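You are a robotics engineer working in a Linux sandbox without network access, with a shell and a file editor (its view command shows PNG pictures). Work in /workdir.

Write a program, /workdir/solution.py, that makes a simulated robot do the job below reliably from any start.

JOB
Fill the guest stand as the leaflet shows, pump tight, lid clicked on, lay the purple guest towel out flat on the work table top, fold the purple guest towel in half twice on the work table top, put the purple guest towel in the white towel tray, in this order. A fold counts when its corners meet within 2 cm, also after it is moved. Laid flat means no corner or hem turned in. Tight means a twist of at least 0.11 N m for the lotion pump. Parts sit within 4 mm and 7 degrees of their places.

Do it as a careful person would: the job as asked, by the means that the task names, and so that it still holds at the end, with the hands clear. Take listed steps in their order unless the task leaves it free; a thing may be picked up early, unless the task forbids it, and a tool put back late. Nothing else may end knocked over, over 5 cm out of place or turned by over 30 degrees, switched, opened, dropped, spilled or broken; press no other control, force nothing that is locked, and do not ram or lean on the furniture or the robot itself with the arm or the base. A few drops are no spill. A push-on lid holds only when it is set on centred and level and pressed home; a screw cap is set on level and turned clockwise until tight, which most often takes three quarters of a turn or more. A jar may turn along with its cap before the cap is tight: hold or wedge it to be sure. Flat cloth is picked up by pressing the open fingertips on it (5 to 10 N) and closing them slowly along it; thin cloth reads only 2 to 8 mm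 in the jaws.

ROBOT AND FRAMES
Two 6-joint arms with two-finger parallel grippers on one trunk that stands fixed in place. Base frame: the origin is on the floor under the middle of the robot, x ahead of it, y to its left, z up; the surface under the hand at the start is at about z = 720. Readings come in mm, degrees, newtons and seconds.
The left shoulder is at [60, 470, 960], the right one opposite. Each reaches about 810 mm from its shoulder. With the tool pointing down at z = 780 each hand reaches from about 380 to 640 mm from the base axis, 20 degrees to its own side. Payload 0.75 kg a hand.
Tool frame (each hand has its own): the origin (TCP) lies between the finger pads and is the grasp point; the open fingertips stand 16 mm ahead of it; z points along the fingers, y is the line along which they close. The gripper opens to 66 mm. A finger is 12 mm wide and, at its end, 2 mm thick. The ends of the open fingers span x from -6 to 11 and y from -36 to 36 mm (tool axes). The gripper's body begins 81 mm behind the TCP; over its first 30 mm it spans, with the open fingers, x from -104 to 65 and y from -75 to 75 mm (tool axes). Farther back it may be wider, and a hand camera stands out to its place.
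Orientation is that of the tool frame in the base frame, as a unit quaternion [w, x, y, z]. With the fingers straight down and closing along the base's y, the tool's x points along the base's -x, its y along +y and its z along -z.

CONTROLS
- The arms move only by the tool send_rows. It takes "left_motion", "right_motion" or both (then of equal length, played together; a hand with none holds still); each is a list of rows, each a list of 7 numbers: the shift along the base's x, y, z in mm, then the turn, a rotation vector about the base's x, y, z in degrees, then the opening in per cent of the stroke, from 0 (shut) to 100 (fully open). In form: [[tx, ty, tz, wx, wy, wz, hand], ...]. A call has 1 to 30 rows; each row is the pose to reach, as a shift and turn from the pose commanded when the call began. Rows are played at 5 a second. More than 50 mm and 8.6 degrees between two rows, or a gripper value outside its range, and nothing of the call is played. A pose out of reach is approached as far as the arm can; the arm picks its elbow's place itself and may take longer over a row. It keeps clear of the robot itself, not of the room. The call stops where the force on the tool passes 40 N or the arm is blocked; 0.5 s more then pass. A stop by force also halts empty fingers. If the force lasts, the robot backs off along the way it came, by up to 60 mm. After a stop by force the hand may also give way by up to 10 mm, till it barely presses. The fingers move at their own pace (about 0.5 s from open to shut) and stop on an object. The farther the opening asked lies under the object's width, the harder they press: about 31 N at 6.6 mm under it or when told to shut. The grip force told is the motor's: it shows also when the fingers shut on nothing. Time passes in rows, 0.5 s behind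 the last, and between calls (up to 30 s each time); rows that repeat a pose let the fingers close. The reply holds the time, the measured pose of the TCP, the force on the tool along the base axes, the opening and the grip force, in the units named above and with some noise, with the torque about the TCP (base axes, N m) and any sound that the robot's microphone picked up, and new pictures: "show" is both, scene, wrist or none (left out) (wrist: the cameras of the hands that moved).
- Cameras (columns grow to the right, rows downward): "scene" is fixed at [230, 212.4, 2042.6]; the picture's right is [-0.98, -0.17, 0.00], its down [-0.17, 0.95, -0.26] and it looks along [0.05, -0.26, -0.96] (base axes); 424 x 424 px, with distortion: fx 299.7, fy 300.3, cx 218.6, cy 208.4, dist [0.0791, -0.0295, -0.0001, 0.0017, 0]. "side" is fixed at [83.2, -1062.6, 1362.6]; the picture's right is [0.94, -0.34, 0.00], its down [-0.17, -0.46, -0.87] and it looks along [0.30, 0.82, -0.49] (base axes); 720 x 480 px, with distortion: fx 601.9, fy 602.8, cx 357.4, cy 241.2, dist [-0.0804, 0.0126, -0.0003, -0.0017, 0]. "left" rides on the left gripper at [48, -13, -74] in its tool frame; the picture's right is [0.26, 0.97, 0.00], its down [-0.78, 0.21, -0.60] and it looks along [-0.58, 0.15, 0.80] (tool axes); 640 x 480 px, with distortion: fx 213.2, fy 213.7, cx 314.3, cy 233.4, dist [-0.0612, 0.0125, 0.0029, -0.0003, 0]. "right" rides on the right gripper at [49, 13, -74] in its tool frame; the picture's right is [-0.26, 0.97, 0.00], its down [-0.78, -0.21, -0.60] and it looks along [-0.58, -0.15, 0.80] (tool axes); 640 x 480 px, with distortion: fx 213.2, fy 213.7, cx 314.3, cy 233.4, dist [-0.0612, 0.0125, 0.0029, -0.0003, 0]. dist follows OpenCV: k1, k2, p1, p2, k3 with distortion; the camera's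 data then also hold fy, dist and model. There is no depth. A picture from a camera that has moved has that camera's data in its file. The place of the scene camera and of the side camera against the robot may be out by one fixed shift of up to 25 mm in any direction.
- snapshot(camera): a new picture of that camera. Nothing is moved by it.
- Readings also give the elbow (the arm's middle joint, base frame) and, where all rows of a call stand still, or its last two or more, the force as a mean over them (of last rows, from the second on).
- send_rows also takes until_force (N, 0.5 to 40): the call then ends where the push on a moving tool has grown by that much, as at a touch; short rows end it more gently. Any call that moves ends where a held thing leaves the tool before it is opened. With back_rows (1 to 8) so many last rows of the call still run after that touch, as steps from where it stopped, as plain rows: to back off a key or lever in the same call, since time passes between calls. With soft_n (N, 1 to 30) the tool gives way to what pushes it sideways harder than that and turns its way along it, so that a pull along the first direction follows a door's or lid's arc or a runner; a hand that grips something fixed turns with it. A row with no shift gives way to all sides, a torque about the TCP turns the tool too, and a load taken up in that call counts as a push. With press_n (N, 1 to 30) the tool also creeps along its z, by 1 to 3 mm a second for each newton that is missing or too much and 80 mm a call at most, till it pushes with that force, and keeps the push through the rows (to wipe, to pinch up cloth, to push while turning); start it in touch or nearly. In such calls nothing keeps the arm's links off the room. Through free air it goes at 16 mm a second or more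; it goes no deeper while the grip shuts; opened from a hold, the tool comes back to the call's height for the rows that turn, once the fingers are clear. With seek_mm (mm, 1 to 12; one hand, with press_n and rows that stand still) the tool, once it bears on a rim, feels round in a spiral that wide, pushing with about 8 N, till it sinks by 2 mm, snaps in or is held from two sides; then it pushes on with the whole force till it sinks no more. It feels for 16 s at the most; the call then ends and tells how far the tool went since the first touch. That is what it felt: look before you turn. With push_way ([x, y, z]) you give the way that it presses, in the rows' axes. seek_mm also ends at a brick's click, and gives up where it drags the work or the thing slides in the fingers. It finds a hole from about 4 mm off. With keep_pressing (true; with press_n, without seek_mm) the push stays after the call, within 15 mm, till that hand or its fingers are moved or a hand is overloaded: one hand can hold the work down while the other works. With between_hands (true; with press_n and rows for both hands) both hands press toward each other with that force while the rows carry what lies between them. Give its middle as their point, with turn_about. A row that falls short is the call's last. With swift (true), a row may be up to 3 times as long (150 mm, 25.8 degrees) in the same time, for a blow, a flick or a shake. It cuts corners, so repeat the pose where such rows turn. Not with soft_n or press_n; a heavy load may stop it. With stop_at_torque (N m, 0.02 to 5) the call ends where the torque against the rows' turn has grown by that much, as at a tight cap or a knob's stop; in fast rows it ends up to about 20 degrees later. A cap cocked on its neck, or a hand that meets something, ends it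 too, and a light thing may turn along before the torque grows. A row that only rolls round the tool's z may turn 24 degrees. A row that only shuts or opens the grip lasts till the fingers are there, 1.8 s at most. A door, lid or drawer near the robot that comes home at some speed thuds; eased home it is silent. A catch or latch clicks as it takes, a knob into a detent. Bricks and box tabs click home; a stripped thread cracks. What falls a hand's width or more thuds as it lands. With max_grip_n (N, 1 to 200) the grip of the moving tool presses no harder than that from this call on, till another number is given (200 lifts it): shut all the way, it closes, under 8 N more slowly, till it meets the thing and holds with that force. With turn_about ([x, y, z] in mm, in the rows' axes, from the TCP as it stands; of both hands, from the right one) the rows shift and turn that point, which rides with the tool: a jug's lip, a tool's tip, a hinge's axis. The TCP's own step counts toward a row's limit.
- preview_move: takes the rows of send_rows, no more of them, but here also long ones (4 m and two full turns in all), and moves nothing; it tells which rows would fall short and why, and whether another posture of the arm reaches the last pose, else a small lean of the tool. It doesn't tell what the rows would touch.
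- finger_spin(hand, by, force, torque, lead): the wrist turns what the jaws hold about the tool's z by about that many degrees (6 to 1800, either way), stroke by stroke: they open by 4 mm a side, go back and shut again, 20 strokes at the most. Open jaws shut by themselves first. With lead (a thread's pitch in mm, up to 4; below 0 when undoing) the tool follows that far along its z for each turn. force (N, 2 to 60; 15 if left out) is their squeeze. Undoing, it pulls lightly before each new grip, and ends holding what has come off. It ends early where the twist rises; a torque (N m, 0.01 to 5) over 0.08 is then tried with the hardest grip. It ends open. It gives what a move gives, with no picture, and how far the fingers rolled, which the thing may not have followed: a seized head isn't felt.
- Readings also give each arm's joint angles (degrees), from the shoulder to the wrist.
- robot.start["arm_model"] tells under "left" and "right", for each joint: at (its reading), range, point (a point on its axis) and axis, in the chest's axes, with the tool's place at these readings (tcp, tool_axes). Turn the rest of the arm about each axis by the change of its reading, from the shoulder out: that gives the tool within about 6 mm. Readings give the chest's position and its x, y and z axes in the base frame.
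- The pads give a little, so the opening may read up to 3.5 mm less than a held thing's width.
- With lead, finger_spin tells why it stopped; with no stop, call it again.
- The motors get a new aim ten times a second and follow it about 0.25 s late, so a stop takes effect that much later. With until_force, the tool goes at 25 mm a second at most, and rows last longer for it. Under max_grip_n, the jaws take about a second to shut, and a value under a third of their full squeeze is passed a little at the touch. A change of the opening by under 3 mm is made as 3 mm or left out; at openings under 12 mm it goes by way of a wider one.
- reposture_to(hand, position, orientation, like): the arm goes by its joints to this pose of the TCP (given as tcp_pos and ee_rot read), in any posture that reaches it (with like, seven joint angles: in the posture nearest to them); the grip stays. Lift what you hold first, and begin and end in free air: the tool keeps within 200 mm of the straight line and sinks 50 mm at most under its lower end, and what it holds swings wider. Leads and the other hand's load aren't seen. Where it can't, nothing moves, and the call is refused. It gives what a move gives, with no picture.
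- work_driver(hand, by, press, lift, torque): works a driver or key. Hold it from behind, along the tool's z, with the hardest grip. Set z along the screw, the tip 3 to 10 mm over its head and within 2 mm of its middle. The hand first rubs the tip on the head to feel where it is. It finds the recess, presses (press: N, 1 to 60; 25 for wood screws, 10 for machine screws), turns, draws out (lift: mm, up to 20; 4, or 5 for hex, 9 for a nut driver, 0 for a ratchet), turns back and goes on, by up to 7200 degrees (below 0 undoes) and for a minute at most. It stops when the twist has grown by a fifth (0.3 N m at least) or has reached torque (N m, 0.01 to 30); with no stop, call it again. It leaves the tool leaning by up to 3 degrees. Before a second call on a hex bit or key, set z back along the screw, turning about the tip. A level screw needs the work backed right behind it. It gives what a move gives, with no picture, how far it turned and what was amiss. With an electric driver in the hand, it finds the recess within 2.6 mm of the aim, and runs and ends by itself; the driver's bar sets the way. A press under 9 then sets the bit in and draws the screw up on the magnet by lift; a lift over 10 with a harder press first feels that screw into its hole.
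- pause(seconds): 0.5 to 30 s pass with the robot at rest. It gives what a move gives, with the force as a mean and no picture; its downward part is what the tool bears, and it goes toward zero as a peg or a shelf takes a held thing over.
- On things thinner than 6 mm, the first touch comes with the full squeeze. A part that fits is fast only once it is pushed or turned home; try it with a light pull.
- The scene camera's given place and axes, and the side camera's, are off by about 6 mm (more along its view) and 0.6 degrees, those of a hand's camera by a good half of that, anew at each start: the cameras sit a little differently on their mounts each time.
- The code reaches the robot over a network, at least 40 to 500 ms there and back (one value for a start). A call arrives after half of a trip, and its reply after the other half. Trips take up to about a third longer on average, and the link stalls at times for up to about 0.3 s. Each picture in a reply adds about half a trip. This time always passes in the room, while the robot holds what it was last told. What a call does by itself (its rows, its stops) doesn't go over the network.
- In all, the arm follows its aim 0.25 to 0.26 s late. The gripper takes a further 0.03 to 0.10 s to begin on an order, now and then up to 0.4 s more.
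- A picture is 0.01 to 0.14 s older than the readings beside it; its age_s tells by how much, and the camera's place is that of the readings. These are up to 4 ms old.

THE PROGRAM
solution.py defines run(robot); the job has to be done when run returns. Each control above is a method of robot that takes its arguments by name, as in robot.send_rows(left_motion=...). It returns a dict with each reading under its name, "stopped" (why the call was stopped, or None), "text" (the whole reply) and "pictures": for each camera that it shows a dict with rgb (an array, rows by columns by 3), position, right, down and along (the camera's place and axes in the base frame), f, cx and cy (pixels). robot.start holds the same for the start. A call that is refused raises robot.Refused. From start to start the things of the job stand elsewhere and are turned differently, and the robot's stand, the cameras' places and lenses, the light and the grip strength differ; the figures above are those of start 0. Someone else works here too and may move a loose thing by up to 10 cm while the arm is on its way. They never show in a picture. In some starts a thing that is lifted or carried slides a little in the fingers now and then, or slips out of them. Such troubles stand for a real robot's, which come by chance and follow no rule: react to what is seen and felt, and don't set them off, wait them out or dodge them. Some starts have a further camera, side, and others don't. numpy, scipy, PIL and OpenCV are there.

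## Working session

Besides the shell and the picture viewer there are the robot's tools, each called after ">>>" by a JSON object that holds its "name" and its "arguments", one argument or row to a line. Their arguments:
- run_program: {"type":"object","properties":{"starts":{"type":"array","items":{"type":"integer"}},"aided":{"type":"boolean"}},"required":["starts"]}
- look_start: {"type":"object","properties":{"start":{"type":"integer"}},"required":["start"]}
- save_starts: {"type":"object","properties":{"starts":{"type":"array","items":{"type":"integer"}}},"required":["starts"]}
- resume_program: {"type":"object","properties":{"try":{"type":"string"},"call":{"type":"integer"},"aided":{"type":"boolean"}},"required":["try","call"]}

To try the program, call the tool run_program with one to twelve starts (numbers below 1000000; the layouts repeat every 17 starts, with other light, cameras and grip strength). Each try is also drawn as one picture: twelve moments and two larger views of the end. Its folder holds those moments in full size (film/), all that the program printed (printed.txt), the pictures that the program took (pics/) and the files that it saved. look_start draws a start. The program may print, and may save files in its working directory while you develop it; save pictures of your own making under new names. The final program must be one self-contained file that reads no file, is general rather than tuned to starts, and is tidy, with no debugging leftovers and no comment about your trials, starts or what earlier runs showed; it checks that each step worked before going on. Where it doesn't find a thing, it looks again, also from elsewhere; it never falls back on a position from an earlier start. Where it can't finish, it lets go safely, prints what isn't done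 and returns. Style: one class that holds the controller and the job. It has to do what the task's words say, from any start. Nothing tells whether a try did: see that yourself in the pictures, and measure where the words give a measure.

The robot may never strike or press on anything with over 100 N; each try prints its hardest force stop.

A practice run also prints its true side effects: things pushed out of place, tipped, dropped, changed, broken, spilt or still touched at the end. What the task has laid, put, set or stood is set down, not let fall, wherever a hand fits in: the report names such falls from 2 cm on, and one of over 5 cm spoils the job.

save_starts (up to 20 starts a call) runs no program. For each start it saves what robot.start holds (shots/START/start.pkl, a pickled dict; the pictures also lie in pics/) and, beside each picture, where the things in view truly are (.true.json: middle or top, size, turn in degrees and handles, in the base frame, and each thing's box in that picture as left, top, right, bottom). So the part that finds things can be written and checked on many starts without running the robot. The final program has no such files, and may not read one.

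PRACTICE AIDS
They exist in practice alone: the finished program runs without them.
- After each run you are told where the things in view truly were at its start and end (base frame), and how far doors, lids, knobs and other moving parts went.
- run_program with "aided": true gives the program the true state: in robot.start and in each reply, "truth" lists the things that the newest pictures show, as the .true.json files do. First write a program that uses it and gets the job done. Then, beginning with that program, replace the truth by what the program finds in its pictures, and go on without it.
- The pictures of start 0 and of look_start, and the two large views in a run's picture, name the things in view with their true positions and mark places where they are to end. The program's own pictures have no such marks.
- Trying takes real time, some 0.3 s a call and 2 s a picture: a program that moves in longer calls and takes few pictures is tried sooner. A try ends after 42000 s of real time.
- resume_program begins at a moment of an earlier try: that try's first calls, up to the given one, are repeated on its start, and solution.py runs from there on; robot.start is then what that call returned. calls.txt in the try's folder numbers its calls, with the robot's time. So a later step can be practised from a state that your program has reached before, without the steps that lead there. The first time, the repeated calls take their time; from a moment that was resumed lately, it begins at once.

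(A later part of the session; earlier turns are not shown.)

```bash
cd /workdir/dev && cat build.py && cat core.py arms.py
```

```text
import sys,os,pickle,base64
parts=['core.py','arms.py','shapes.py','things.py','cloth.py','job_base.py','job_stand.py','job_towel.py','job_main.py']
os.chdir('/workdir/dev')
src=''.join(open(p).read() for p in parts if os.path.exists(p))
open('lib.py','w').write(src)
if len(sys.argv)>1:
    saved='SAVED = None\n'
    if len(sys.argv)>2:
        run,n=sys.argv[2].split(':'); saved='SAVED = %r\n'%base64.b64encode(pickle.load(open(f'../runs/{run}/marks.pkl','rb'))[int(n)])
    tail='' if sys.argv[1]=='final' else open('hooks.py').read()+saved+open(sys.argv[1]).read()
    open('../solution.py','w').write(src+tail)
from itertools import combinations, product
from types import SimpleNamespace

import cv2
import numpy as np
from scipy.ndimage import gaussian_filter1d
from scipy.spatial.distance import cdist
from scipy.spatial.transform import Rotation
from scipy.stats import theilslopes


# ---------------------------------------------------------------- geometry

def unit(v):
    v = np.asarray(v, float)
    return v / np.maximum(np.linalg.norm(v, axis=-1, keepdims=True), 1e-9)


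def turn(vector):
    """Rotation matrix of a rotation vector given in degrees."""
    return cv2.Rodrigues(np.radians(np.asarray(vector, float)))[0]


def turn_of(matrix):
    """Rotation vector, in degrees, of a rotation matrix."""
    return np.degrees(Rotation.from_matrix(matrix).as_rotvec())


def frame(position=(0, 0, 0), axes=None):
    pose = np.eye(4)
    pose[:3, 3] = position
    if axes is not None:
        pose[:3, :3] = axes
    return pose


def inverse(pose):
    return frame(-pose[:3, :3].T @ pose[:3, 3], pose[:3, :3].T)


def apply(pose, points):
    return np.asarray(points, float) @ pose[:3, :3].T + pose[:3, 3]


def nudged(pose, change):
    """The pose shifted by change[:3] and turned about its own origin by change[3:]."""
    return frame(pose[:3, 3] + change[:3], turn(change[3:6]) @ pose[:3, :3])


def offset(pose, base):
    """The change for which nudged(base, change) is pose."""
    return np.r_[pose[:3, 3] - base[:3, 3], turn_of(pose[:3, :3] @ base[:3, :3].T)]


def wrap(angle, period=360.0):
    return (angle + period / 2) % period - period / 2


def angle_of(way):
    return np.degrees(np.arctan2(way[1], way[0]))


def ring(centre, radius, count=40):
    """A level circle as short chords, counterclockwise: an array of count x 2 x 3."""
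    a = np.linspace(0, 2 * np.pi, count, endpoint=False)[:, None] + [0, 0.01]
    return np.asarray(centre, float) + radius * np.stack([np.cos(a), np.sin(a), 0 * a], -1)


def stroke(start, end, count):
    """A straight line as short chords, like ring."""
    s = ((np.arange(count) + 0.5) / count)[:, None] + [0, 0.002]
    return np.asarray(start, float) + s[..., None] * (np.asarray(end, float) - start)


# ---------------------------------------------------------------- cameras

def camera_pose(pic):
    axes = np.stack([pic['right'], pic['down'], pic['along']], 1)
    return frame(pic['position'], Rotation.from_matrix(axes).as_matrix())


def project(pic, cam, points):
    q = (np.asarray(points, float) - cam[:3, 3]) @ cam[:3, :3]
    depth = np.maximum(q[..., 2], 1e-3)
    x, y = np.clip(q[..., 0] / depth, -4, 4), np.clip(q[..., 1] / depth, -4, 4)
    k1, k2, p1, p2, k3 = pic.get('dist', np.zeros(5))
    r2 = np.minimum(x * x + y * y, 4.0)
    g = 1 + r2 * (k1 + r2 * (k2 + r2 * k3))
    u = x * g + 2 * p1 * x * y + p2 * (r2 + 2 * x * x)
    v = y * g + p1 * (r2 + 2 * y * y) + 2 * p2 * x * y
    return np.stack([pic['cx'] + pic['f'] * u, pic['cy'] + pic.get('fy', pic['f']) * v], -1)


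def rays(pic, cam, pixels):
    lens = np.array([[pic['f'], 0, pic['cx']], [0, pic.get('fy', pic['f']), pic['cy']], [0, 0, 1.0]])
    flat = cv2.undistortPointsIter(np.asarray(pixels, float).reshape(-1, 1, 2), lens,
                                   np.asarray(pic.get('dist', np.zeros(5)), float), None, None,
                                   (cv2.TERM_CRITERIA_COUNT, 12, 0)).reshape(-1, 2)
    return np.c_[flat, np.ones(len(flat))] @ cam[:3, :3].T


def on_level(pic, cam, pixels, z):
    d = rays(pic, cam, pixels)
    return cam[:3, 3] + d * ((z - cam[2, 3]) / np.minimum(d[:, 2], -1e-3))[:, None]


def sample(image, pixels, border=cv2.BORDER_REPLICATE):
    grid = np.asarray(pixels, np.float32)
    flat = grid.reshape(-1, 2)
    padded = np.zeros((-(-len(flat) // 512) * 512, 2), np.float32)
    padded[:len(flat)] = flat
    out = cv2.remap(image, padded.reshape(-1, 512, 2), None, cv2.INTER_LINEAR, borderMode=border)
    return out.reshape((-1,) + image.shape[2:])[:len(flat)].reshape(grid.shape[:-1] + image.shape[2:])


def lab_image(rgb):
    return cv2.cvtColor(cv2.GaussianBlur(rgb.astype(np.float32) / 255, (0, 0), 0.6), cv2.COLOR_RGB2Lab)


# ---------------------------------------------------------------- fitting outlines to edges

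def normals_of(chords):
    """Unit normals of projected chords; they point out of a ring that is seen from above."""
    along = unit(chords[:, 1] - chords[:, 0])
    return np.c_[-along[:, 1], along[:, 0]]


def edges_near(lab, chords, contrast, reach):
    """The three best edges across each chord: offsets along the normal, strengths, steps in lightness.

    contrast is, per chord, the expected change of (L, a, b) along the normal; zero takes any change."""
    normal = normals_of(chords)
    steps = np.arange(-reach - 1.5, reach + 1.51, 0.5)
    line = chords[:, None, 0] + steps[None, :, None] * normal[:, None]
    side = normal[:, None, ::-1] * [1, -1]
    profile = sum(sample(lab, line + k * side) for k in (-1, 0, 1)) / 3
    slope = (profile[:, 2:] - profile[:, :-2])
    free = ~contrast.any(axis=1)
    score = np.where(free[:, None], np.linalg.norm(slope, axis=2), (slope * contrast[:, None]).sum(2))
    before, here, after = score[:, :-2], score[:, 1:-1], score[:, 2:]
    peaks = np.where((here >= before) & (here > after), here, 0)
    best = np.argsort(-peaks, axis=1)[:, :3]
    rows = np.arange(len(chords))[:, None]
    fine = 0.5 * (before - after)[rows, best] / np.minimum((before - 2 * here + after)[rows, best], -1e-6)
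    return steps[2:-2][best] + 0.5 * np.clip(fine, -1, 1), peaks[rows, best], slope[:, 1:-1, 0][rows, best]


def fit_edges(lab, outline, usable, start, spread, reaches, weak=1.2):
    """Adjust the numbers x until the chords outline(x), in pixels, lie on the picture's edges.

    usable(x, chords) gives which chords can be seen and their contrasts; spread is how far x is
    expected to lie from start (deviations or a covariance). Returns x, its covariance, and per
    chord whether it was seen and how far from an edge it ended."""
    x = start = np.asarray(start, float)
    spread = np.asarray(spread, float)
    prior = np.zeros((len(x) + 1,) * 2)
    prior[:-1, :-1] = np.diag(spread ** -2.0) if spread.ndim == 1 else np.linalg.inv(spread)
    prior[-1, -1] = 0.25 ** -2
    bloom, h, w = 0.0, lab.shape[0], lab.shape[1]
    for reach in reaches:
        chords = outline(x)
        seen, contrast = usable(x, chords)
        seen = seen & (np.abs(chords[:, 0] - [w / 2, h / 2]) < [w / 2 - 4, h / 2 - 4]).all(1)
        miss = np.full(len(chords), np.inf)
        if seen.sum() < 5:
            return x, np.linalg.inv(prior)[:-1, :-1], seen, miss
        chords = chords[seen]
        normal = normals_of(chords)
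        found, strength, step = edges_near(lab, chords, contrast[seen], reach)
        worth = np.clip((strength - weak) / (3 * weak), 0, 1) * np.sqrt(strength.clip(0) / strength[:, :1].clip(1e-6))
        glare = -np.tanh(step / 6)
        slopes = np.stack([((outline(x + 0.05 * e)[seen, 0] - chords[:, 0]) * normal).sum(1) / 0.05
                           for e in np.eye(len(x))], 1)
        rows, change = np.arange(len(chords)), np.r_[np.zeros(len(x)), bloom]
        for scale in np.geomspace(max(reach * 0.5, 0.7), max(reach * 0.16, 0.45), 6):
            error = found - (slopes @ change[:-1])[:, None] - glare * change[-1]
            weights = worth / (1 + (error / scale) ** 2) ** 2
            pick = weights.argmax(1)
            weight = weights[rows, pick] / (1.6 * scale) ** 2
            jac = np.c_[slopes, glare[rows, pick]]
            info = jac.T @ (jac * weight[:, None]) + prior
            change = np.linalg.solve(info, jac.T @ (weight * found[rows, pick]) - prior @ np.r_[x - start, 0])
        x, bloom = x + change[:-1], change[-1]
        miss[seen] = np.where(worth[rows, pick] > 0, np.abs(error[rows, pick]), np.inf)
    return x, np.linalg.inv(info)[:-1, :-1], seen, miss


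# ---------------------------------------------------------------- the fingers as the hand's camera sees them

# Points of one finger as (tool x, distance out from its gripping face, tool z).
FINGER_EDGES = [((15.7, 17.5, -21.0), (8.9, 2.8, 13.0), 30), ((7.4, 0.1, 14.8), (0.1, 0, 14.5), 8),
                ((-1.8, 0.2, 12.4), (-21.4, 5.6, -41.1), 30)]
FINGER_HULLS = [
    [(8.5, 0, 14.8), (8.5, 2, 14.8), (-1, 0, 14.6), (-26.5, 7, -55), (-22, 9, -62), (19.6, 26, -41), (19, 6, -41)],
    [(x, y, z) for y in (6, 28) for x, z in ((19, -41), (25, -48), (27, -54), (25, -59), (19, -68), (-15, -68))]]


def on_finger(points, side, opening):
    return (np.asarray(points, float) + [0, opening / 2, 0]) * [1, side, 1]


def finger_edges(opening):
    return np.concatenate([stroke(*on_finger([a, b][::-side], side, opening), count)
                           for side in (-1, 1) for a, b, count in FINGER_EDGES])


def finger_mask(pic, mount, opening, margin=4):
    """Where the fingers hide the room, for a camera at mount in the tool frame."""
    mask = np.zeros(pic['rgb'].shape[:2], np.uint8)
    blend = np.linspace(0, 1, 7)[:, None, None, None]
    for side in (-1, 1):
        for hull in FINGER_HULLS:
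            corners = on_finger(hull, side, opening)
            pixels = project(pic, mount, blend * corners[:, None] + (1 - blend) * corners[None]).reshape(-1, 2)
            cv2.fillConvexPoly(mask, cv2.convexHull(np.round(pixels).astype(np.int32)), 1)
    return cv2.dilate(mask, np.ones((2 * margin + 1,) * 2, np.uint8))


# ---------------------------------------------------------------- the arms

HANDS = ('left', 'right')
SIDE, OTHER = {'left': 1, 'right': -1}, {'left': 'right', 'right': 'left'}
TABLE = 720.0
STROKE = 66.0
TIP = np.array([3.7, 0.0, 14.7])                          # middle of the fingertips in the tool frame
PAD = np.array([2.0, 0.0, 14.7])                          # where a round thing's axis passes between them
WRIST, LINK = np.array([0, 0, -200.0]), 303.0             # the wrist's joint in the tool frame; length of upper arm and forearm
PEDESTAL = (180.0, 833.0)                                 # front and top of the robot's own stand
HEADINGS = sorted(range(-120, 121, 10), key=abs)          # the ways that a hand may face, the best first
JOINTS = [0, 1, 3, 4, 5, 6]
LEAST = np.array([-360, -360, 24, -360, 8, -360])         # the elbow and the wrist are never to be straight

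# A moving joint trails its command by: an offset, sag per load, friction, and friction per load (degrees).
TRAIL = np.array([[0, 0, 0.2, 0], [0, 1.35, 0.3, 0.5], [0, 0.7, 0.43, 0], [0, 0, 0.1, 0], [0, 0, 0.2, 0], [0, 0, 0.18, 0]])
TRAIL_SPREAD = np.array([[0.3, 0, 0.07, 0], [0.7, 0.3, 0.15, 0.2], [0.5, 0.4, 0.1, 0.1], [0.3, 0, 0.05, 0],
                         [0.4, 0, 0.07, 0], [0.3, 0, 0.07, 0]])


def arm_of(start, hand):
    model = start['arm_model'][hand]
    chest = frame(start['chest position'], np.array(start['chest axes']).T)
    tool = frame(model['tcp'], Rotation.from_matrix(np.array(model['tool_axes']).T).as_matrix())
    return {'axes': unit(np.array(model['axis'])[JOINTS]) @ chest[:3, :3].T,
            'points': apply(chest, np.array(model['point'])[JOINTS]), 'tool': chest @ tool,
            'at': np.array(model['at'])[JOINTS], 'range': np.maximum(np.array(model['range'])[JOINTS], LEAST[:, None])}


def arm_pose(arm, q):
    """The tool's pose at the joint angles q, and its change per degree of each joint."""
    pose, axes, points = np.eye(4), [], []
    for axis, point, angle in zip(arm['axes'], arm['points'], q - arm['at']):
        axes.append(pose[:3, :3] @ axis)
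        points.append(apply(pose, point))
        spin = turn(axis * angle)
        pose = pose @ frame(point - spin @ point, spin)
    pose = pose @ arm['tool']
    return pose, np.r_[np.radians(np.cross(axes, pose[:3, 3] - np.array(points))).T, np.transpose(axes)]


def trail_terms(arm, q, way):
    """Per joint, what the numbers of TRAIL are multiplied with at q, when it moves this way (-1 to 1)."""
    pose, slopes = arm_pose(arm, q)
    load = (slopes[2] + np.radians(np.cross(slopes[3:].T, -100 * pose[:3, 2]))[:, 2]) / np.radians(400)
    return np.c_[np.ones(6), load, way, way * np.abs(load)]


def arm_joints(arm, goal, q, rounds=12):
    """Joint angles near q that bring the tool to goal, and the room they leave to their limits."""
    scale = np.array([1, 1, 1, 4, 4, 4.0])
    for _ in range(rounds):
        pose, slopes = arm_pose(arm, q)
        error, slopes = offset(goal, pose) * scale, slopes * scale[:, None]
        if np.abs(error).max() < 0.02:
            return q, np.min([q - arm['range'][:, 0], arm['range'][:, 1] - q])
        step = np.linalg.solve(slopes.T @ slopes + 0.01 * np.eye(6), slopes.T @ error)
        q = q + step * min(1.0, 30 / np.abs(step).max())
    return q, -np.abs(error).max()


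def within_range(arm, q):
    """The joint angles q kept off their limits; where the elbow would be too straight, the wrist is drawn in toward the shoulder."""
    return np.clip(q + max(0.0, LEAST[2] - q[2]) * np.array([0, -0.5, 1, 0, -0.5, 0]), *(arm['range'] + [0.5, -1]).T)


def forearm(arm, pose):
    """Points along the forearm's axis, with the tool at pose."""
    wrist, shoulder = apply(pose, WRIST), arm['points'][1]
    half = (wrist - shoulder) / 2
    up = unit(np.cross(half, np.cross([0, 0, 1], half)))
    return np.linspace(wrist, shoulder + half + up * np.sqrt(max(0.0, LINK ** 2 - half @ half)), 12)


def arm_points(hand, arm, pose):
    """Points all round a hand at pose and its forearm, with room to spare."""
    shares = np.array(np.meshgrid(*[(0, 0.5, 1)] * 3)).reshape(3, -1).T
    boxes = [low - 12 + shares * (high - low + 24) for low, high in hand_boxes(hand, 30)[:10]]
    return np.concatenate([apply(pose, np.concatenate(boxes))] + [forearm(arm, pose) + 70 * way for way in np.r_[np.eye(3), -np.eye(3)]])


def tool_axes(heading=0.0, lean=0.0, sideways=0.0):
    """Fingers down with the camera looking toward heading, then leant that way and to the left of it."""
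    return turn([0, 0, heading]) @ turn([0, -lean, 0]) @ turn([sideways, 0, 0]) @ np.diag([-1.0, 1, -1])


def heading_of(pose):
    return np.degrees(np.arctan2(-pose[0, 1], pose[1, 1]))


def tool_at(point, axes, held=TIP):
    """The tool pose that brings held, a point in the tool frame, to point."""
    return frame(np.asarray(point, float) - axes @ held, axes)


def lifted(pose, height):
    return frame(pose[:3, 3] + [0, 0, height], pose[:3, :3])


def along_path(poses, knots, times):
    """Poses at the given times on the polyline through poses, which are passed at the times knots."""
    out = []
    for t in times:
        k = min(np.searchsorted(knots, t, 'right') - 1, len(poses) - 2)
        out.append(nudged(poses[k], offset(poses[k + 1], poses[k]) * (t - knots[k]) / (knots[k + 1] - knots[k])))
    return out
```

```bash
cd /workdir/dev && cat job_base.py job_main.py && cat hooks.py e22.py
```

```text
# ---------------------------------------------------------------- the job

class Trouble(Exception):
    """A step that could not be done."""


class Job:
    """Drives both arms, keeps an estimate of where they and the things are, and does the job.

    The estimate is a Kalman filter. Per arm it holds six joint offsets, a shift and a small error
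    that changes with posture; per board (the stand and the trays) its place and turn on the table."""

    DRIFT = np.array([1.0, 1.0, 1.0, 0.25, 0.25, 0.25])
    PLAY, CREEP = 0.1, 0.01
    CROWDED = 'the arm would meet the other arm'

    def __init__(self, robot):
        self.robot, self.reply = robot, robot.start
        self.arm = {hand: arm_of(robot.start, hand) for hand in HANDS}
        self.q = {hand: self.arm[hand]['at'] for hand in HANDS}
        self.opening = {hand: STROKE for hand in HANDS}
        self.part = {'left': np.arange(15), 'right': 15 + np.arange(15)}
        self.part.update({name: 30 + 3 * k + np.arange(3) for k, name in enumerate(BOARDS)})
        self.state, self.cov = np.zeros(39), np.eye(39)
        self.known, self.empty = set(), {'dish', 'flask', 'mug', 'socket'}
        self.table = {hand: np.array([200.0, 160, 100]) for hand in HANDS}
        self.trail = {hand: TRAIL.copy() for hand in HANDS}
        self.trail_cov = {hand: TRAIL_SPREAD[:, None] ** 2 * np.diag([2, 1, 1, 1]) for hand in HANDS}
        self.aim, self.goal, self.stands, self.load, self.in_hand = {}, {}, {}, None, None
        self.mount, self.fresh, self.heard = {}, dict(robot.start['pictures']), ''
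        self.adrift, self.taken_at, self.as_taken = set(), None, None
        self.hem, self.fold, self.near_misses, self.chance = [], None, 0, np.random.default_rng(0)
        for hand in HANDS:
            self.first_guess(hand)
            self.take(robot.start, hand)
            self.guess_aim(hand)
            self.fit_mount(hand, robot.start['pictures'][hand])

    # ------------------------------------------------------------ where the hands are

    def first_guess(self, hand):
        """The joints may be off by degrees, but over the table the tool's place is off by millimetres only."""
        arm = self.arm[hand]
        q, _ = arm_joints(arm, frame([440, 250 if hand == 'left' else -300, 820], tool_axes()), arm['at'], 30)
        mix = np.eye(15)
        mix[6:9, :6] = -arm_pose(arm, q)[1][:3]
        spread = np.r_[[1.8] * 6, [3.5] * 3, self.DRIFT]
        self.cov[np.ix_(self.part[hand], self.part[hand])] = mix @ np.diag(spread ** 2) @ mix.T

    def reading(self, hand):
        w, x, y, z = self.reply[hand + '_ee_rot']
        return frame(self.reply[hand + '_tcp_pos'], Rotation.from_quat([x, y, z, w]).as_matrix())

    def take(self, reply, hand):
        self.reply = reply
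        q, _ = arm_joints(self.arm[hand], self.reading(hand), np.array(reply[hand + '_joint angles'])[JOINTS])
        kept, drift = np.exp(-np.linalg.norm(q - self.q[hand]) / 60), self.part[hand][9:]
        self.state[drift] *= kept
        self.cov[drift] *= kept
        self.cov[:, drift] *= kept
        self.cov[drift, drift] += (1 - kept ** 2 + self.PLAY * (kept < 0.999)) * self.DRIFT ** 2
        self.cov[range(30, 39), range(30, 39)] += self.CREEP * np.tile([1, 1, 0.1], 3) * (kept < 0.999)
        self.trail_cov[hand][:, 0, 0] += 0.002 * (kept < 0.999) + 0.25 * (1 - kept) ** 2
        self.q[hand] = q

    def error_rows(self, hand, q):
        """The rows that give, from the state, how far the tool lies from its reading at q."""
        rows = np.zeros((6, len(self.state)))
        rows[:, self.part[hand]] = np.c_[arm_pose(self.arm[hand], q)[1], np.eye(6, 3), np.eye(6)]
        return rows

    def pose(self, hand, q=None):
        """Where the tool truly is, now or at the readings q."""
        q = self.q[hand] if q is None else q
        return nudged(arm_pose(self.arm[hand], q)[0], self.error_rows(hand, q) @ self.state)

    def joints_for(self, hand, goal, q=None):
        """The readings at which the tool truly is at goal, and the room they leave to their limits."""
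        q = self.q[hand] if q is None else q
        for _ in range(2):
            error = self.error_rows(hand, q) @ self.state
            q, room = arm_joints(self.arm[hand], nudged(goal, -error), q)
        return q, room

    def gap(self, hand):
        return self.reply[hand + '_opening']

    def push(self, hand):
        """How hard the hand presses down, in newtons."""
        return self.reply.get(hand + '_mean force', self.reply[hand + '_force'])[2]

    # ------------------------------------------------------------ moving

    def call(self, control, **arguments):
        """Use a control and take in its readings; gives why the robot stopped, or None."""
        reply = getattr(self.robot, control)(**arguments)
        self.fresh = dict(reply.get('pictures') or {})
        self.heard += ''.join(line for line in reply['text'].splitlines() if line.startswith('heard'))
        for hand in HANDS:
            self.take(reply, hand)
        stopped = reply['stopped'] or next((why for why in (self.CROWDED, 'out of reach') if why in reply['text']), None)
        if stopped:
            say('  STOP', len(self.robot.log), reply['stopped'], extra(reply))
            for hand in (hand for hand in HANDS if hand + '_motion' in arguments):
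                self.guess_aim(hand)
                self.adrift.add(hand)
        return stopped

    def glide(self, paths, openings=None, speed=150.0, show=False, touch=False, pressed=False, **options):
        """Move hands through lists of true poses, together; returns why the robot stopped, or None.

        While a joint moves it is commanded ahead by as much as it trails, which is learnt on the way.
        With touch the path may end inside something, which the soft arm then presses on; pressed paths
        go on from where the last one ended and are commanded as they are."""
        paths = {hand: [self.goal[hand] if pressed else self.pose(hand)] + list(np.reshape(path, (-1, 4, 4)))
                 for hand, path in paths.items()}
        legs = np.array([[offset(b, a) for a, b in zip(path, path[1:])] for path in paths.values()])
        legs = np.maximum(np.linalg.norm(legs[..., :3], axis=2) / speed, np.linalg.norm(legs[..., 3:], axis=2) / 36)
        knots = np.r_[0, np.cumsum(legs.max(0) + 1e-3)]
        count = int(np.ceil(5 * knots[-1] + min(2.0, 10 * knots[-1])))
        pace = np.minimum(np.minimum(np.arange(count) + 1, count - np.arange(count)), 3.0)
        times = knots[-1] * np.cumsum(pace) / pace.sum()
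        commands, ends, sizes = {}, {}, dict(self.opening)
        for hand, path in paths.items():
            q, way, aims = self.q[hand], np.zeros(6), [self.aim[hand]]
            for pose in along_path(path, knots, times):
                before, q = q, within_range(self.arm[hand], self.joints_for(hand, pose, q)[0])
                way = np.clip(way + (q - before) / 0.08, -1, 1) * (not pressed)
                aims.append(self.aim_for(hand, q, way))
            ends[hand], self.goal[hand] = (aims[-1], way, self.aim_for(hand, q, 0 * way)), self.pose(hand, q)
            commands[hand] = [arm_pose(self.arm[hand], aim)[0] for aim in aims + [ends[hand][2]]]
        self.opening.update(openings or {})
        for rows in np.array_split(np.arange(1, count + 2), count // 28 + 1):
            motions = {}
            for hand in paths:
                size = np.interp(rows, [0, count], [sizes[hand], self.opening[hand]]) * 100 / STROKE
                motions[hand + '_motion'] = self.rows_for([commands[hand][k] for k in np.r_[rows[0] - 1, rows]], size)
            stopped = self.call('send_rows', show='wrist' if show and rows[-1] > count else 'none', **motions, **options)
            if stopped:
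                return stopped
        for hand, (aim, way, self.aim[hand]) in ends.items():
            if touch or pressed:
                continue
            miss = np.inf if hand in self.adrift else np.linalg.norm(offset(self.goal[hand], self.pose(hand))[:3])
            self.adrift.discard(hand)
            if miss < 14:
                self.learn_trail(hand, aim, way)
            if miss > 7:
                self.guess_aim(hand)
        return None

    def aim_for(self, hand, q, way):
        """The command under which the joints come to q, moving this way."""
        return q + (trail_terms(self.arm[hand], q, way) * self.trail[hand]).sum(1)

    def learn_trail(self, hand, aim, way):
        """Learn from where the joints have stopped; an offset means that the command is not where it was thought to be."""
        terms, cov = trail_terms(self.arm[hand], self.q[hand], way), self.trail_cov[hand]
        for j in np.flatnonzero(np.abs(way) > 0.99):
            gain = cov[j] @ terms[j] / (terms[j] @ cov[j] @ terms[j] + 0.14 ** 2)
            self.trail[hand][j] += gain * np.clip(aim[j] - self.q[hand][j] - terms[j] @ self.trail[hand][j], -1.5, 1.5)
            cov[j] -= np.outer(gain, terms[j] @ cov[j])
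        self.aim[hand] = self.aim[hand] - self.trail[hand][:, 0]
        self.trail[hand] = np.clip(self.trail[hand], TRAIL - 2.5 * TRAIL_SPREAD, TRAIL + 2.5 * TRAIL_SPREAD) * [0, 1, 1, 1]

    def guess_aim(self, hand):
        """The robot has chosen the command itself; take it to be the one under which the arm rests where it does."""
        self.aim[hand], self.goal[hand] = self.aim_for(hand, self.q[hand], np.zeros(6)), self.pose(hand)

    @staticmethod
    def rows_for(poses, sizes):
        """Rows that lead from the first pose through the others, within the limits on a row's length and turn."""
        rows, last = [], poses[0]
        for pose, size in zip(poses[1:], sizes):
            step = offset(pose, last)
            last = nudged(last, step / max(1.0, np.linalg.norm(step[:3]) / 49, np.linalg.norm(step[3:]) / 8.4))
            rows.append([*offset(last, poses[0]).tolist(), float(size)])
        return rows

    def move(self, hand, path, opening=None, **options):
        return self.glide({hand: path}, None if opening is None else {hand: opening}, **options)

    def settle(self, hand, goal, within=0.6, tries=4):
        """Correct the hand until it is at goal."""
        for _ in range(tries):
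            error = offset(goal, self.pose(hand))
            if np.linalg.norm(error * [1, 1, 0.5, 1, 1, 0.5]) < within:
                break
            self.move(hand, goal, speed=40)

    def grip(self, openings, rows=3):
        """Change the hands' openings over so many rows, with the arms still."""
        motions = {hand + '_motion': [[0.0] * 6 + [float(s) * 100 / STROKE]
                                      for s in np.r_[np.linspace(self.opening[hand], size, rows + 1)[1:], size]]
                   for hand, size in openings.items()}
        self.opening.update(openings)
        self.call('send_rows', **motions)

    # ------------------------------------------------------------ looking

    def fit_mount(self, hand, pic):
        """Find the camera's true place on the hand from the edges of the fingers."""
        given, edges = inverse(self.reading(hand)) @ camera_pose(pic), finger_edges(self.gap(hand))
        dark = np.ones(len(edges), bool), np.tile([-1.0, 0, 0], (len(edges), 1))
        change = fit_edges(lab_image(pic['rgb']), lambda x: project(pic, nudged(given, x), edges), lambda x, c: dark,
                           np.zeros(6), [2.5] * 3 + [0.3] * 3, [24, 14, 8, 4, 2])[0]
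        self.mount[hand] = nudged(given, change)

    def look(self, hand):
        """A view from the hand's camera, with the estimate brought up to date from the boards in it."""
        pic = self.fresh.pop(hand, None) or self.robot.snapshot(camera=hand)['pictures'][hand]
        view = SimpleNamespace(pic=pic, lab=lab_image(pic['rgb']), cam=self.pose(hand) @ self.mount[hand],
                               hidden=finger_mask(pic, self.mount[hand], self.gap(hand)), hand=hand)
        colour = table_colour(pic, view.cam, view.hidden)
        if colour is not None:
            self.table[hand] = colour
        view.tint = tint_of(pic['rgb'], self.table[hand])
        view.covered = view.hidden | self.load_mask(view)
        for name in sorted(self.known):
            self.sight(view, name)
        return view

    def board(self, name):
        return board_pose(self.state[self.part[name]])

    def fit_board(self, view, name, state, cov):
        """Fit a board's outline in a view; gives the new state and covariance, the share of its edges
        that were found and how many those are."""
        rows = np.r_[self.error_rows(view.hand, self.q[view.hand]), np.eye(len(state))[self.part[name]]]
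        start, spread = rows @ state, rows @ cov @ rows.T
        read = arm_pose(self.arm[view.hand], self.q[view.hand])[0]

        def camera(x):
            return inverse(board_pose(x[6:])) @ nudged(read, x[:6]) @ self.mount[view.hand]

        chords, contrast = board_outline(name, camera(start)[:3, 3], self.empty)
        pixels = project(view.pic, camera(start), chords[:, 0])
        free = ~blocked(apply(board_pose(start[6:]), chords[:, 0]), view.cam[:3, 3], self.cylinders()) & \
            (np.linalg.norm(chords[:, 0] - camera(start)[:3, 3], axis=1) < 480)
        shown = free & (sample(1 - view.covered, pixels, cv2.BORDER_CONSTANT) > 0)
        if shown.sum() < 30:
            return state, cov, 0.0, 0
        doubt = np.sqrt(sum((project(view.pic, camera(start + 0.1 * e), chords[shown, 0]) - pixels[shown]) ** 2
                            for e in np.linalg.cholesky(spread).T).sum(1)) / 0.1
        reaches = [r for r in (30, 20, 12, 8) if r < 4 * np.median(doubt)] + [5, 3]
        x, left, seen, miss = fit_edges(view.lab, lambda x: project(view.pic, camera(x), chords),
                                        lambda x, c: (free & (sample(view.covered, c[:, 0]) == 0), contrast),
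                                        start, spread, reaches)
        if seen.sum() < 30:
            return state, cov, 0.0, 0
        gain = cov @ rows.T @ np.linalg.inv(spread)
        found = miss[seen] < 1.0
        return state + gain @ (x - start), cov - gain @ (spread - left) @ gain.T, found.mean(), found.sum()

    def adopt(self, view, state, cov):
        self.state, self.cov = state, (cov + cov.T) / 2
        view.cam = self.pose(view.hand) @ self.mount[view.hand]

    def sight(self, view, name):
        """Update the estimate from a board; where it fits poorly, the arm or the board may have shifted."""
        state, cov, share, found = self.fit_board(view, name, self.state, self.cov)
        if found and share < 0.75:
            wider, loose = self.cov.copy(), np.r_[self.part[view.hand][9:], self.part[name]]
            wider[loose, loose] += np.r_[3 * self.DRIFT, 2.5, 2.5, 0.8] ** 2
            again = self.fit_board(view, name, self.state, wider)
            if again[2] > share + 0.12:
                state, cov, share, found = again
        if share > 0.55:
            self.adopt(view, state, cov)
        elif found:
            self.find_board(view, name, 0.75, 70)

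    def find_board(self, view, name, least=0.6, edges=30):
        """Search a view for a board, wherever it stands; tells whether it was found."""
        part, fits = self.part[name], []
        for guess in board_guesses(name, view):
            state, cov = self.state.copy(), self.cov.copy()
            state[part], cov[part], cov[:, part] = guess, 0, 0
            cov[part, part] = np.array([20.0, 20.0, 6.0]) ** 2
            fits.append(self.fit_board(view, name, state, cov))
        state, cov, share, found = max(fits, key=lambda fit: fit[3])
        if share < least or found < edges:
            return False
        self.adopt(view, state, cov)
        self.known.add(name)
        return True

    # ------------------------------------------------------------ the whole job

    def free_hands(self):
        """Set down what the hands still hold and open them; a thing that was lost is noted where it fell."""
        if not self.load:
            self.put_down()
        elif not self.holds():
            self.note(self.load, np.r_[self.load_foot()[:2], self.ground(self.load_foot())])
            self.load = None
            self.grip({'right': STROKE})
        elif self.load not in ('pump', 'brush'):
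            self.move('right', lifted(self.pose('right'), 20), speed=40)
            self.set_aside(self.spare_spot(self.load))
        elif self.load == 'pump' and np.linalg.norm(self.load_foot() - self.place_of('pump')) < 25:
            self.let_go()
        else:
            self.put_back()

    def attempt(self, step, *names):
        """Do a step; where it goes wrong, free the hands and begin it again."""
        for count in range(14 if step == self.put_towel_away else 6):
            try:
                if count:
                    self.free_hands()
                return step(*names)
            except Trouble as trouble:
                print(trouble); say('NOTE', trouble, len(self.robot.log), self.reply['time'])
        raise Trouble('a step went wrong again and again')

    def find_towel_tray(self):
        self.locate_board('left', 'white tray', [420, 280])
        self.look_down('left', self.board('white tray')[:2, 3] + [-30, -130], 230, -50)

    def work(self):
        steps = [('find the things', self.survey),
                 ('stand the mug in its well', self.seat, 'mug'),
                 ('stand the flask in its well', self.seat, 'flask'),
                 ('set the pump on the flask', self.set_pump),
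                 ('screw the pump tight', self.screw_pump),
                 ('turn the nozzle to the front', self.face_nozzle),
                 ('take the lid off the stand', self.park, 'lid'),
                 ('stand the toothbrush in its socket', self.stand_brush),
                 ('turn the bristles', self.face_bristles),
                 ('stand the pot in its well', self.seat, 'pot'),
                 ('stand the dish in its well', self.seat, 'dish'),
                 ('click the lid on', self.close_pot),
                 ('lay the soap in its dish', self.lay_soap),
                 ('find the towel tray', self.find_towel_tray),
                 ('lay the towel out, fold it twice and put it in its tray', self.put_towel_away)]
        try:
            while steps:
                say('==', steps[0][0], '(%d)' % mark(self, self.robot), self.reply['time'])
                self.attempt(*steps[0][1:])
                steps.pop(0)
                if len(steps) == 2: self.look_down('right', self.board('stand')[:3, 3]); say('STAND', [rel(self.robot, n)[5:] for n in list(NAMES)[:8]])
        except (Trouble, self.robot.Refused) as trouble:
            print(f'Given up: {trouble}. Not done: {", ".join(step[0] for step in steps)}.'); say('NOTE given up', trouble)
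        for step, *names in [(self.free_hands,)] + [(self.stand_by, hand) for hand in HANDS]:
            try:
                step(*names)
            except (Trouble, self.robot.Refused) as trouble:
                print(trouble)


def run(robot):
    Job(robot).work()


# ================================================================ development only
import pickle, time, traceback
np.set_printoptions(suppress=True, linewidth=200, precision=1)
class Logged:
    def __init__(s, robot):
        s.robot, s.start, s.Refused, s.log, s.job, s.truth = robot, robot.start, robot.Refused, [], None, {}
        s.note(robot.start)
    def note(s, r):
        for t in r.get('truth') or []: s.truth[t['name']] = t
    def __getattr__(s, name):
        f = getattr(s.robot, name)
        def g(**k):
            r = f(**k); s.note(r)
            light = dict(r); light['pictures'] = {c: {a: b for a, b in p.items() if a != 'rgb'} for c, p in (r.get('pictures') or {}).items()}
            s.log.append({'name': name, 'args': k, 'reply': light}); return r
        return g
def say(*a): print(*a, file=open('log.txt', 'a'))
def dev(robot, body):
    L = Logged(robot); views = []; L.marks, L.first, L.side = {}, 0, 'side' in robot.start['pictures']
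    if SAVED and robot.start['time'] > 1:
        import base64; d, L.first, L.side, L.truth = pickle.loads(base64.b64decode(SAVED)); J = Job.__new__(Job); J.__dict__.update(d, robot=L)
    else: J = Job(L)
    look = J.look
    def spy(hand, *a, **k):
        v = look(hand, *a, **k); w = SimpleNamespace(cam=v.cam, pic={a: b for a, b in v.pic.items() if a != 'rgb'}, more=dict(boards={b: J.board(b) for b in BOARDS}, load=J.load, in_hand=J.in_hand, stands=dict(J.stands))); views.append((len(L.log), hand, w, J.pose(hand), J.gap(hand), dict(L.truth))); return v
    J.look = spy
    try: body(J, L)
    except Exception as e: print('CRASH', repr(e)); say(traceback.format_exc())
    pickle.dump(L.marks, open('marks.pkl', 'wb'))
    V = [dict(call=n, hand=h, cam=v.cam, pose=p, gap=g, truth=t, tag=getattr(v, 'tag', None), **v.more,
              pic={a: b for a, b in v.pic.items() if a != 'rgb'}) for n, h, v, p, g, t in views]
    pickle.dump(dict(start=robot.start, log=L.log, views=V, state=J.state, cov=J.cov, mount=J.mount, table=J.table, opening=J.opening,
                     known=J.known), open('log.pkl', 'wb'))
NAMES = {'mug': 'tooth mug', 'flask': 'lotion flask', 'pot': 'cotton wool pot', 'dish': 'round soap dish', 'soap': 'round rose soap', 'pump': 'lotion pump', 'lid': 'wooden pot lid', 'brush': 'guest toothbrush', 'towel': 'purple guest towel', 'stand': 'guest stand'}
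def rel(L, n):
    if NAMES[n] not in L.truth: return ''
    t, s = L.truth[NAMES[n]], L.truth['guest stand']; p = apply(inverse(board_pose([*s['centre'][:2], s['yaw'] + 90])), [*t['centre'][:2], t['foot_top_z'][0]])
    return 'TRUE %s %s tilt %s yaw %s' % (n, p.round(), t['tilt'], t['yaw'])
def extra(r): return [x[:150] for x in r['text'].split('\n') if not x.startswith(('left_', 'left joints', 'chest', 'right_', 'right joints', 'time', 'pictures', 'truth'))]
def tw(L):
    if 'purple guest towel' not in L.truth: return np.zeros((4, 3)), 0, 0
    t = L.truth['purple guest towel']; return np.array(t['own_corners']), t['lies_open'], t['top_z']
def peek(J, L, tag, cam='side'):
    L.snapshot(camera=cam if L.side else 'scene'); c, o, z = tw(L); d = lambda a, b: np.linalg.norm((c[a] - c[b])[:2]).round(); say(tag, *(['SPREAD', max(d(a, b) for a in range(4) for b in range(4))] if tag.isupper() else []), len(L.log), '(%d)' % mark(J, L), c.round().astype(int).tolist(), o, z, 'gap', J.gap('left'), J.gap('right'))
def mark(J, L):
    d = {k: v for k, v in J.__dict__.items() if k not in ('robot', 'look')}; d['fresh'] = {}; d['reply'] = {k: v for k, v in J.reply.items() if k != 'pictures'}
    n = L.first + len(L.log); L.marks[n] = pickle.dumps((d, n, L.side, L.truth)); return n
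def calib(J):
    v = J.look('right'); J.stand_by('left'); J.find_board(v, 'blue tray'); J.find_board(v, 'stand')
    J.look_down('right', J.board('blue tray')[:3, 3]); J.look_down('right', J.board('stand')[:3, 3], 220, 40)
    J.locate_board('left', 'white tray', [420, 280]); J.look_down('left', J.board('white tray')[:2, 3] + [-30, -130], 230, -50)
def show_corners(o, cs): say('outline', round(area_of(o) / LONG / SHORT, 2), [(c.point.round().astype(int).tolist(), round(c.angle), round(c.flaw)) for c in cs])
class Cap(Exception): pass
def body(J, L):
    call, cap = J.call, [1500]
    def capped(*a, **k):
        if J.reply['time'] > cap[0]: raise Cap()
        return call(*a, **k)
    J.call = capped; find = J.find_towel_tray; began = []
    def towel(): cap[0] = J.reply['time'] + 1600; began.append(1); return find()
    J.find_towel_tray = towel
    global mark
    old = mark
    def mark(J, L):
        kept = {k: J.__dict__.pop(k) for k in ('call', 'find_towel_tray')}; n = old(J, L); J.__dict__.update(kept); return n
    try: J.work(); peek(J, L, 'END')
    except Cap: say('NOTE capped'); print('CAPPED')
def run(robot): dev(robot, body)
```

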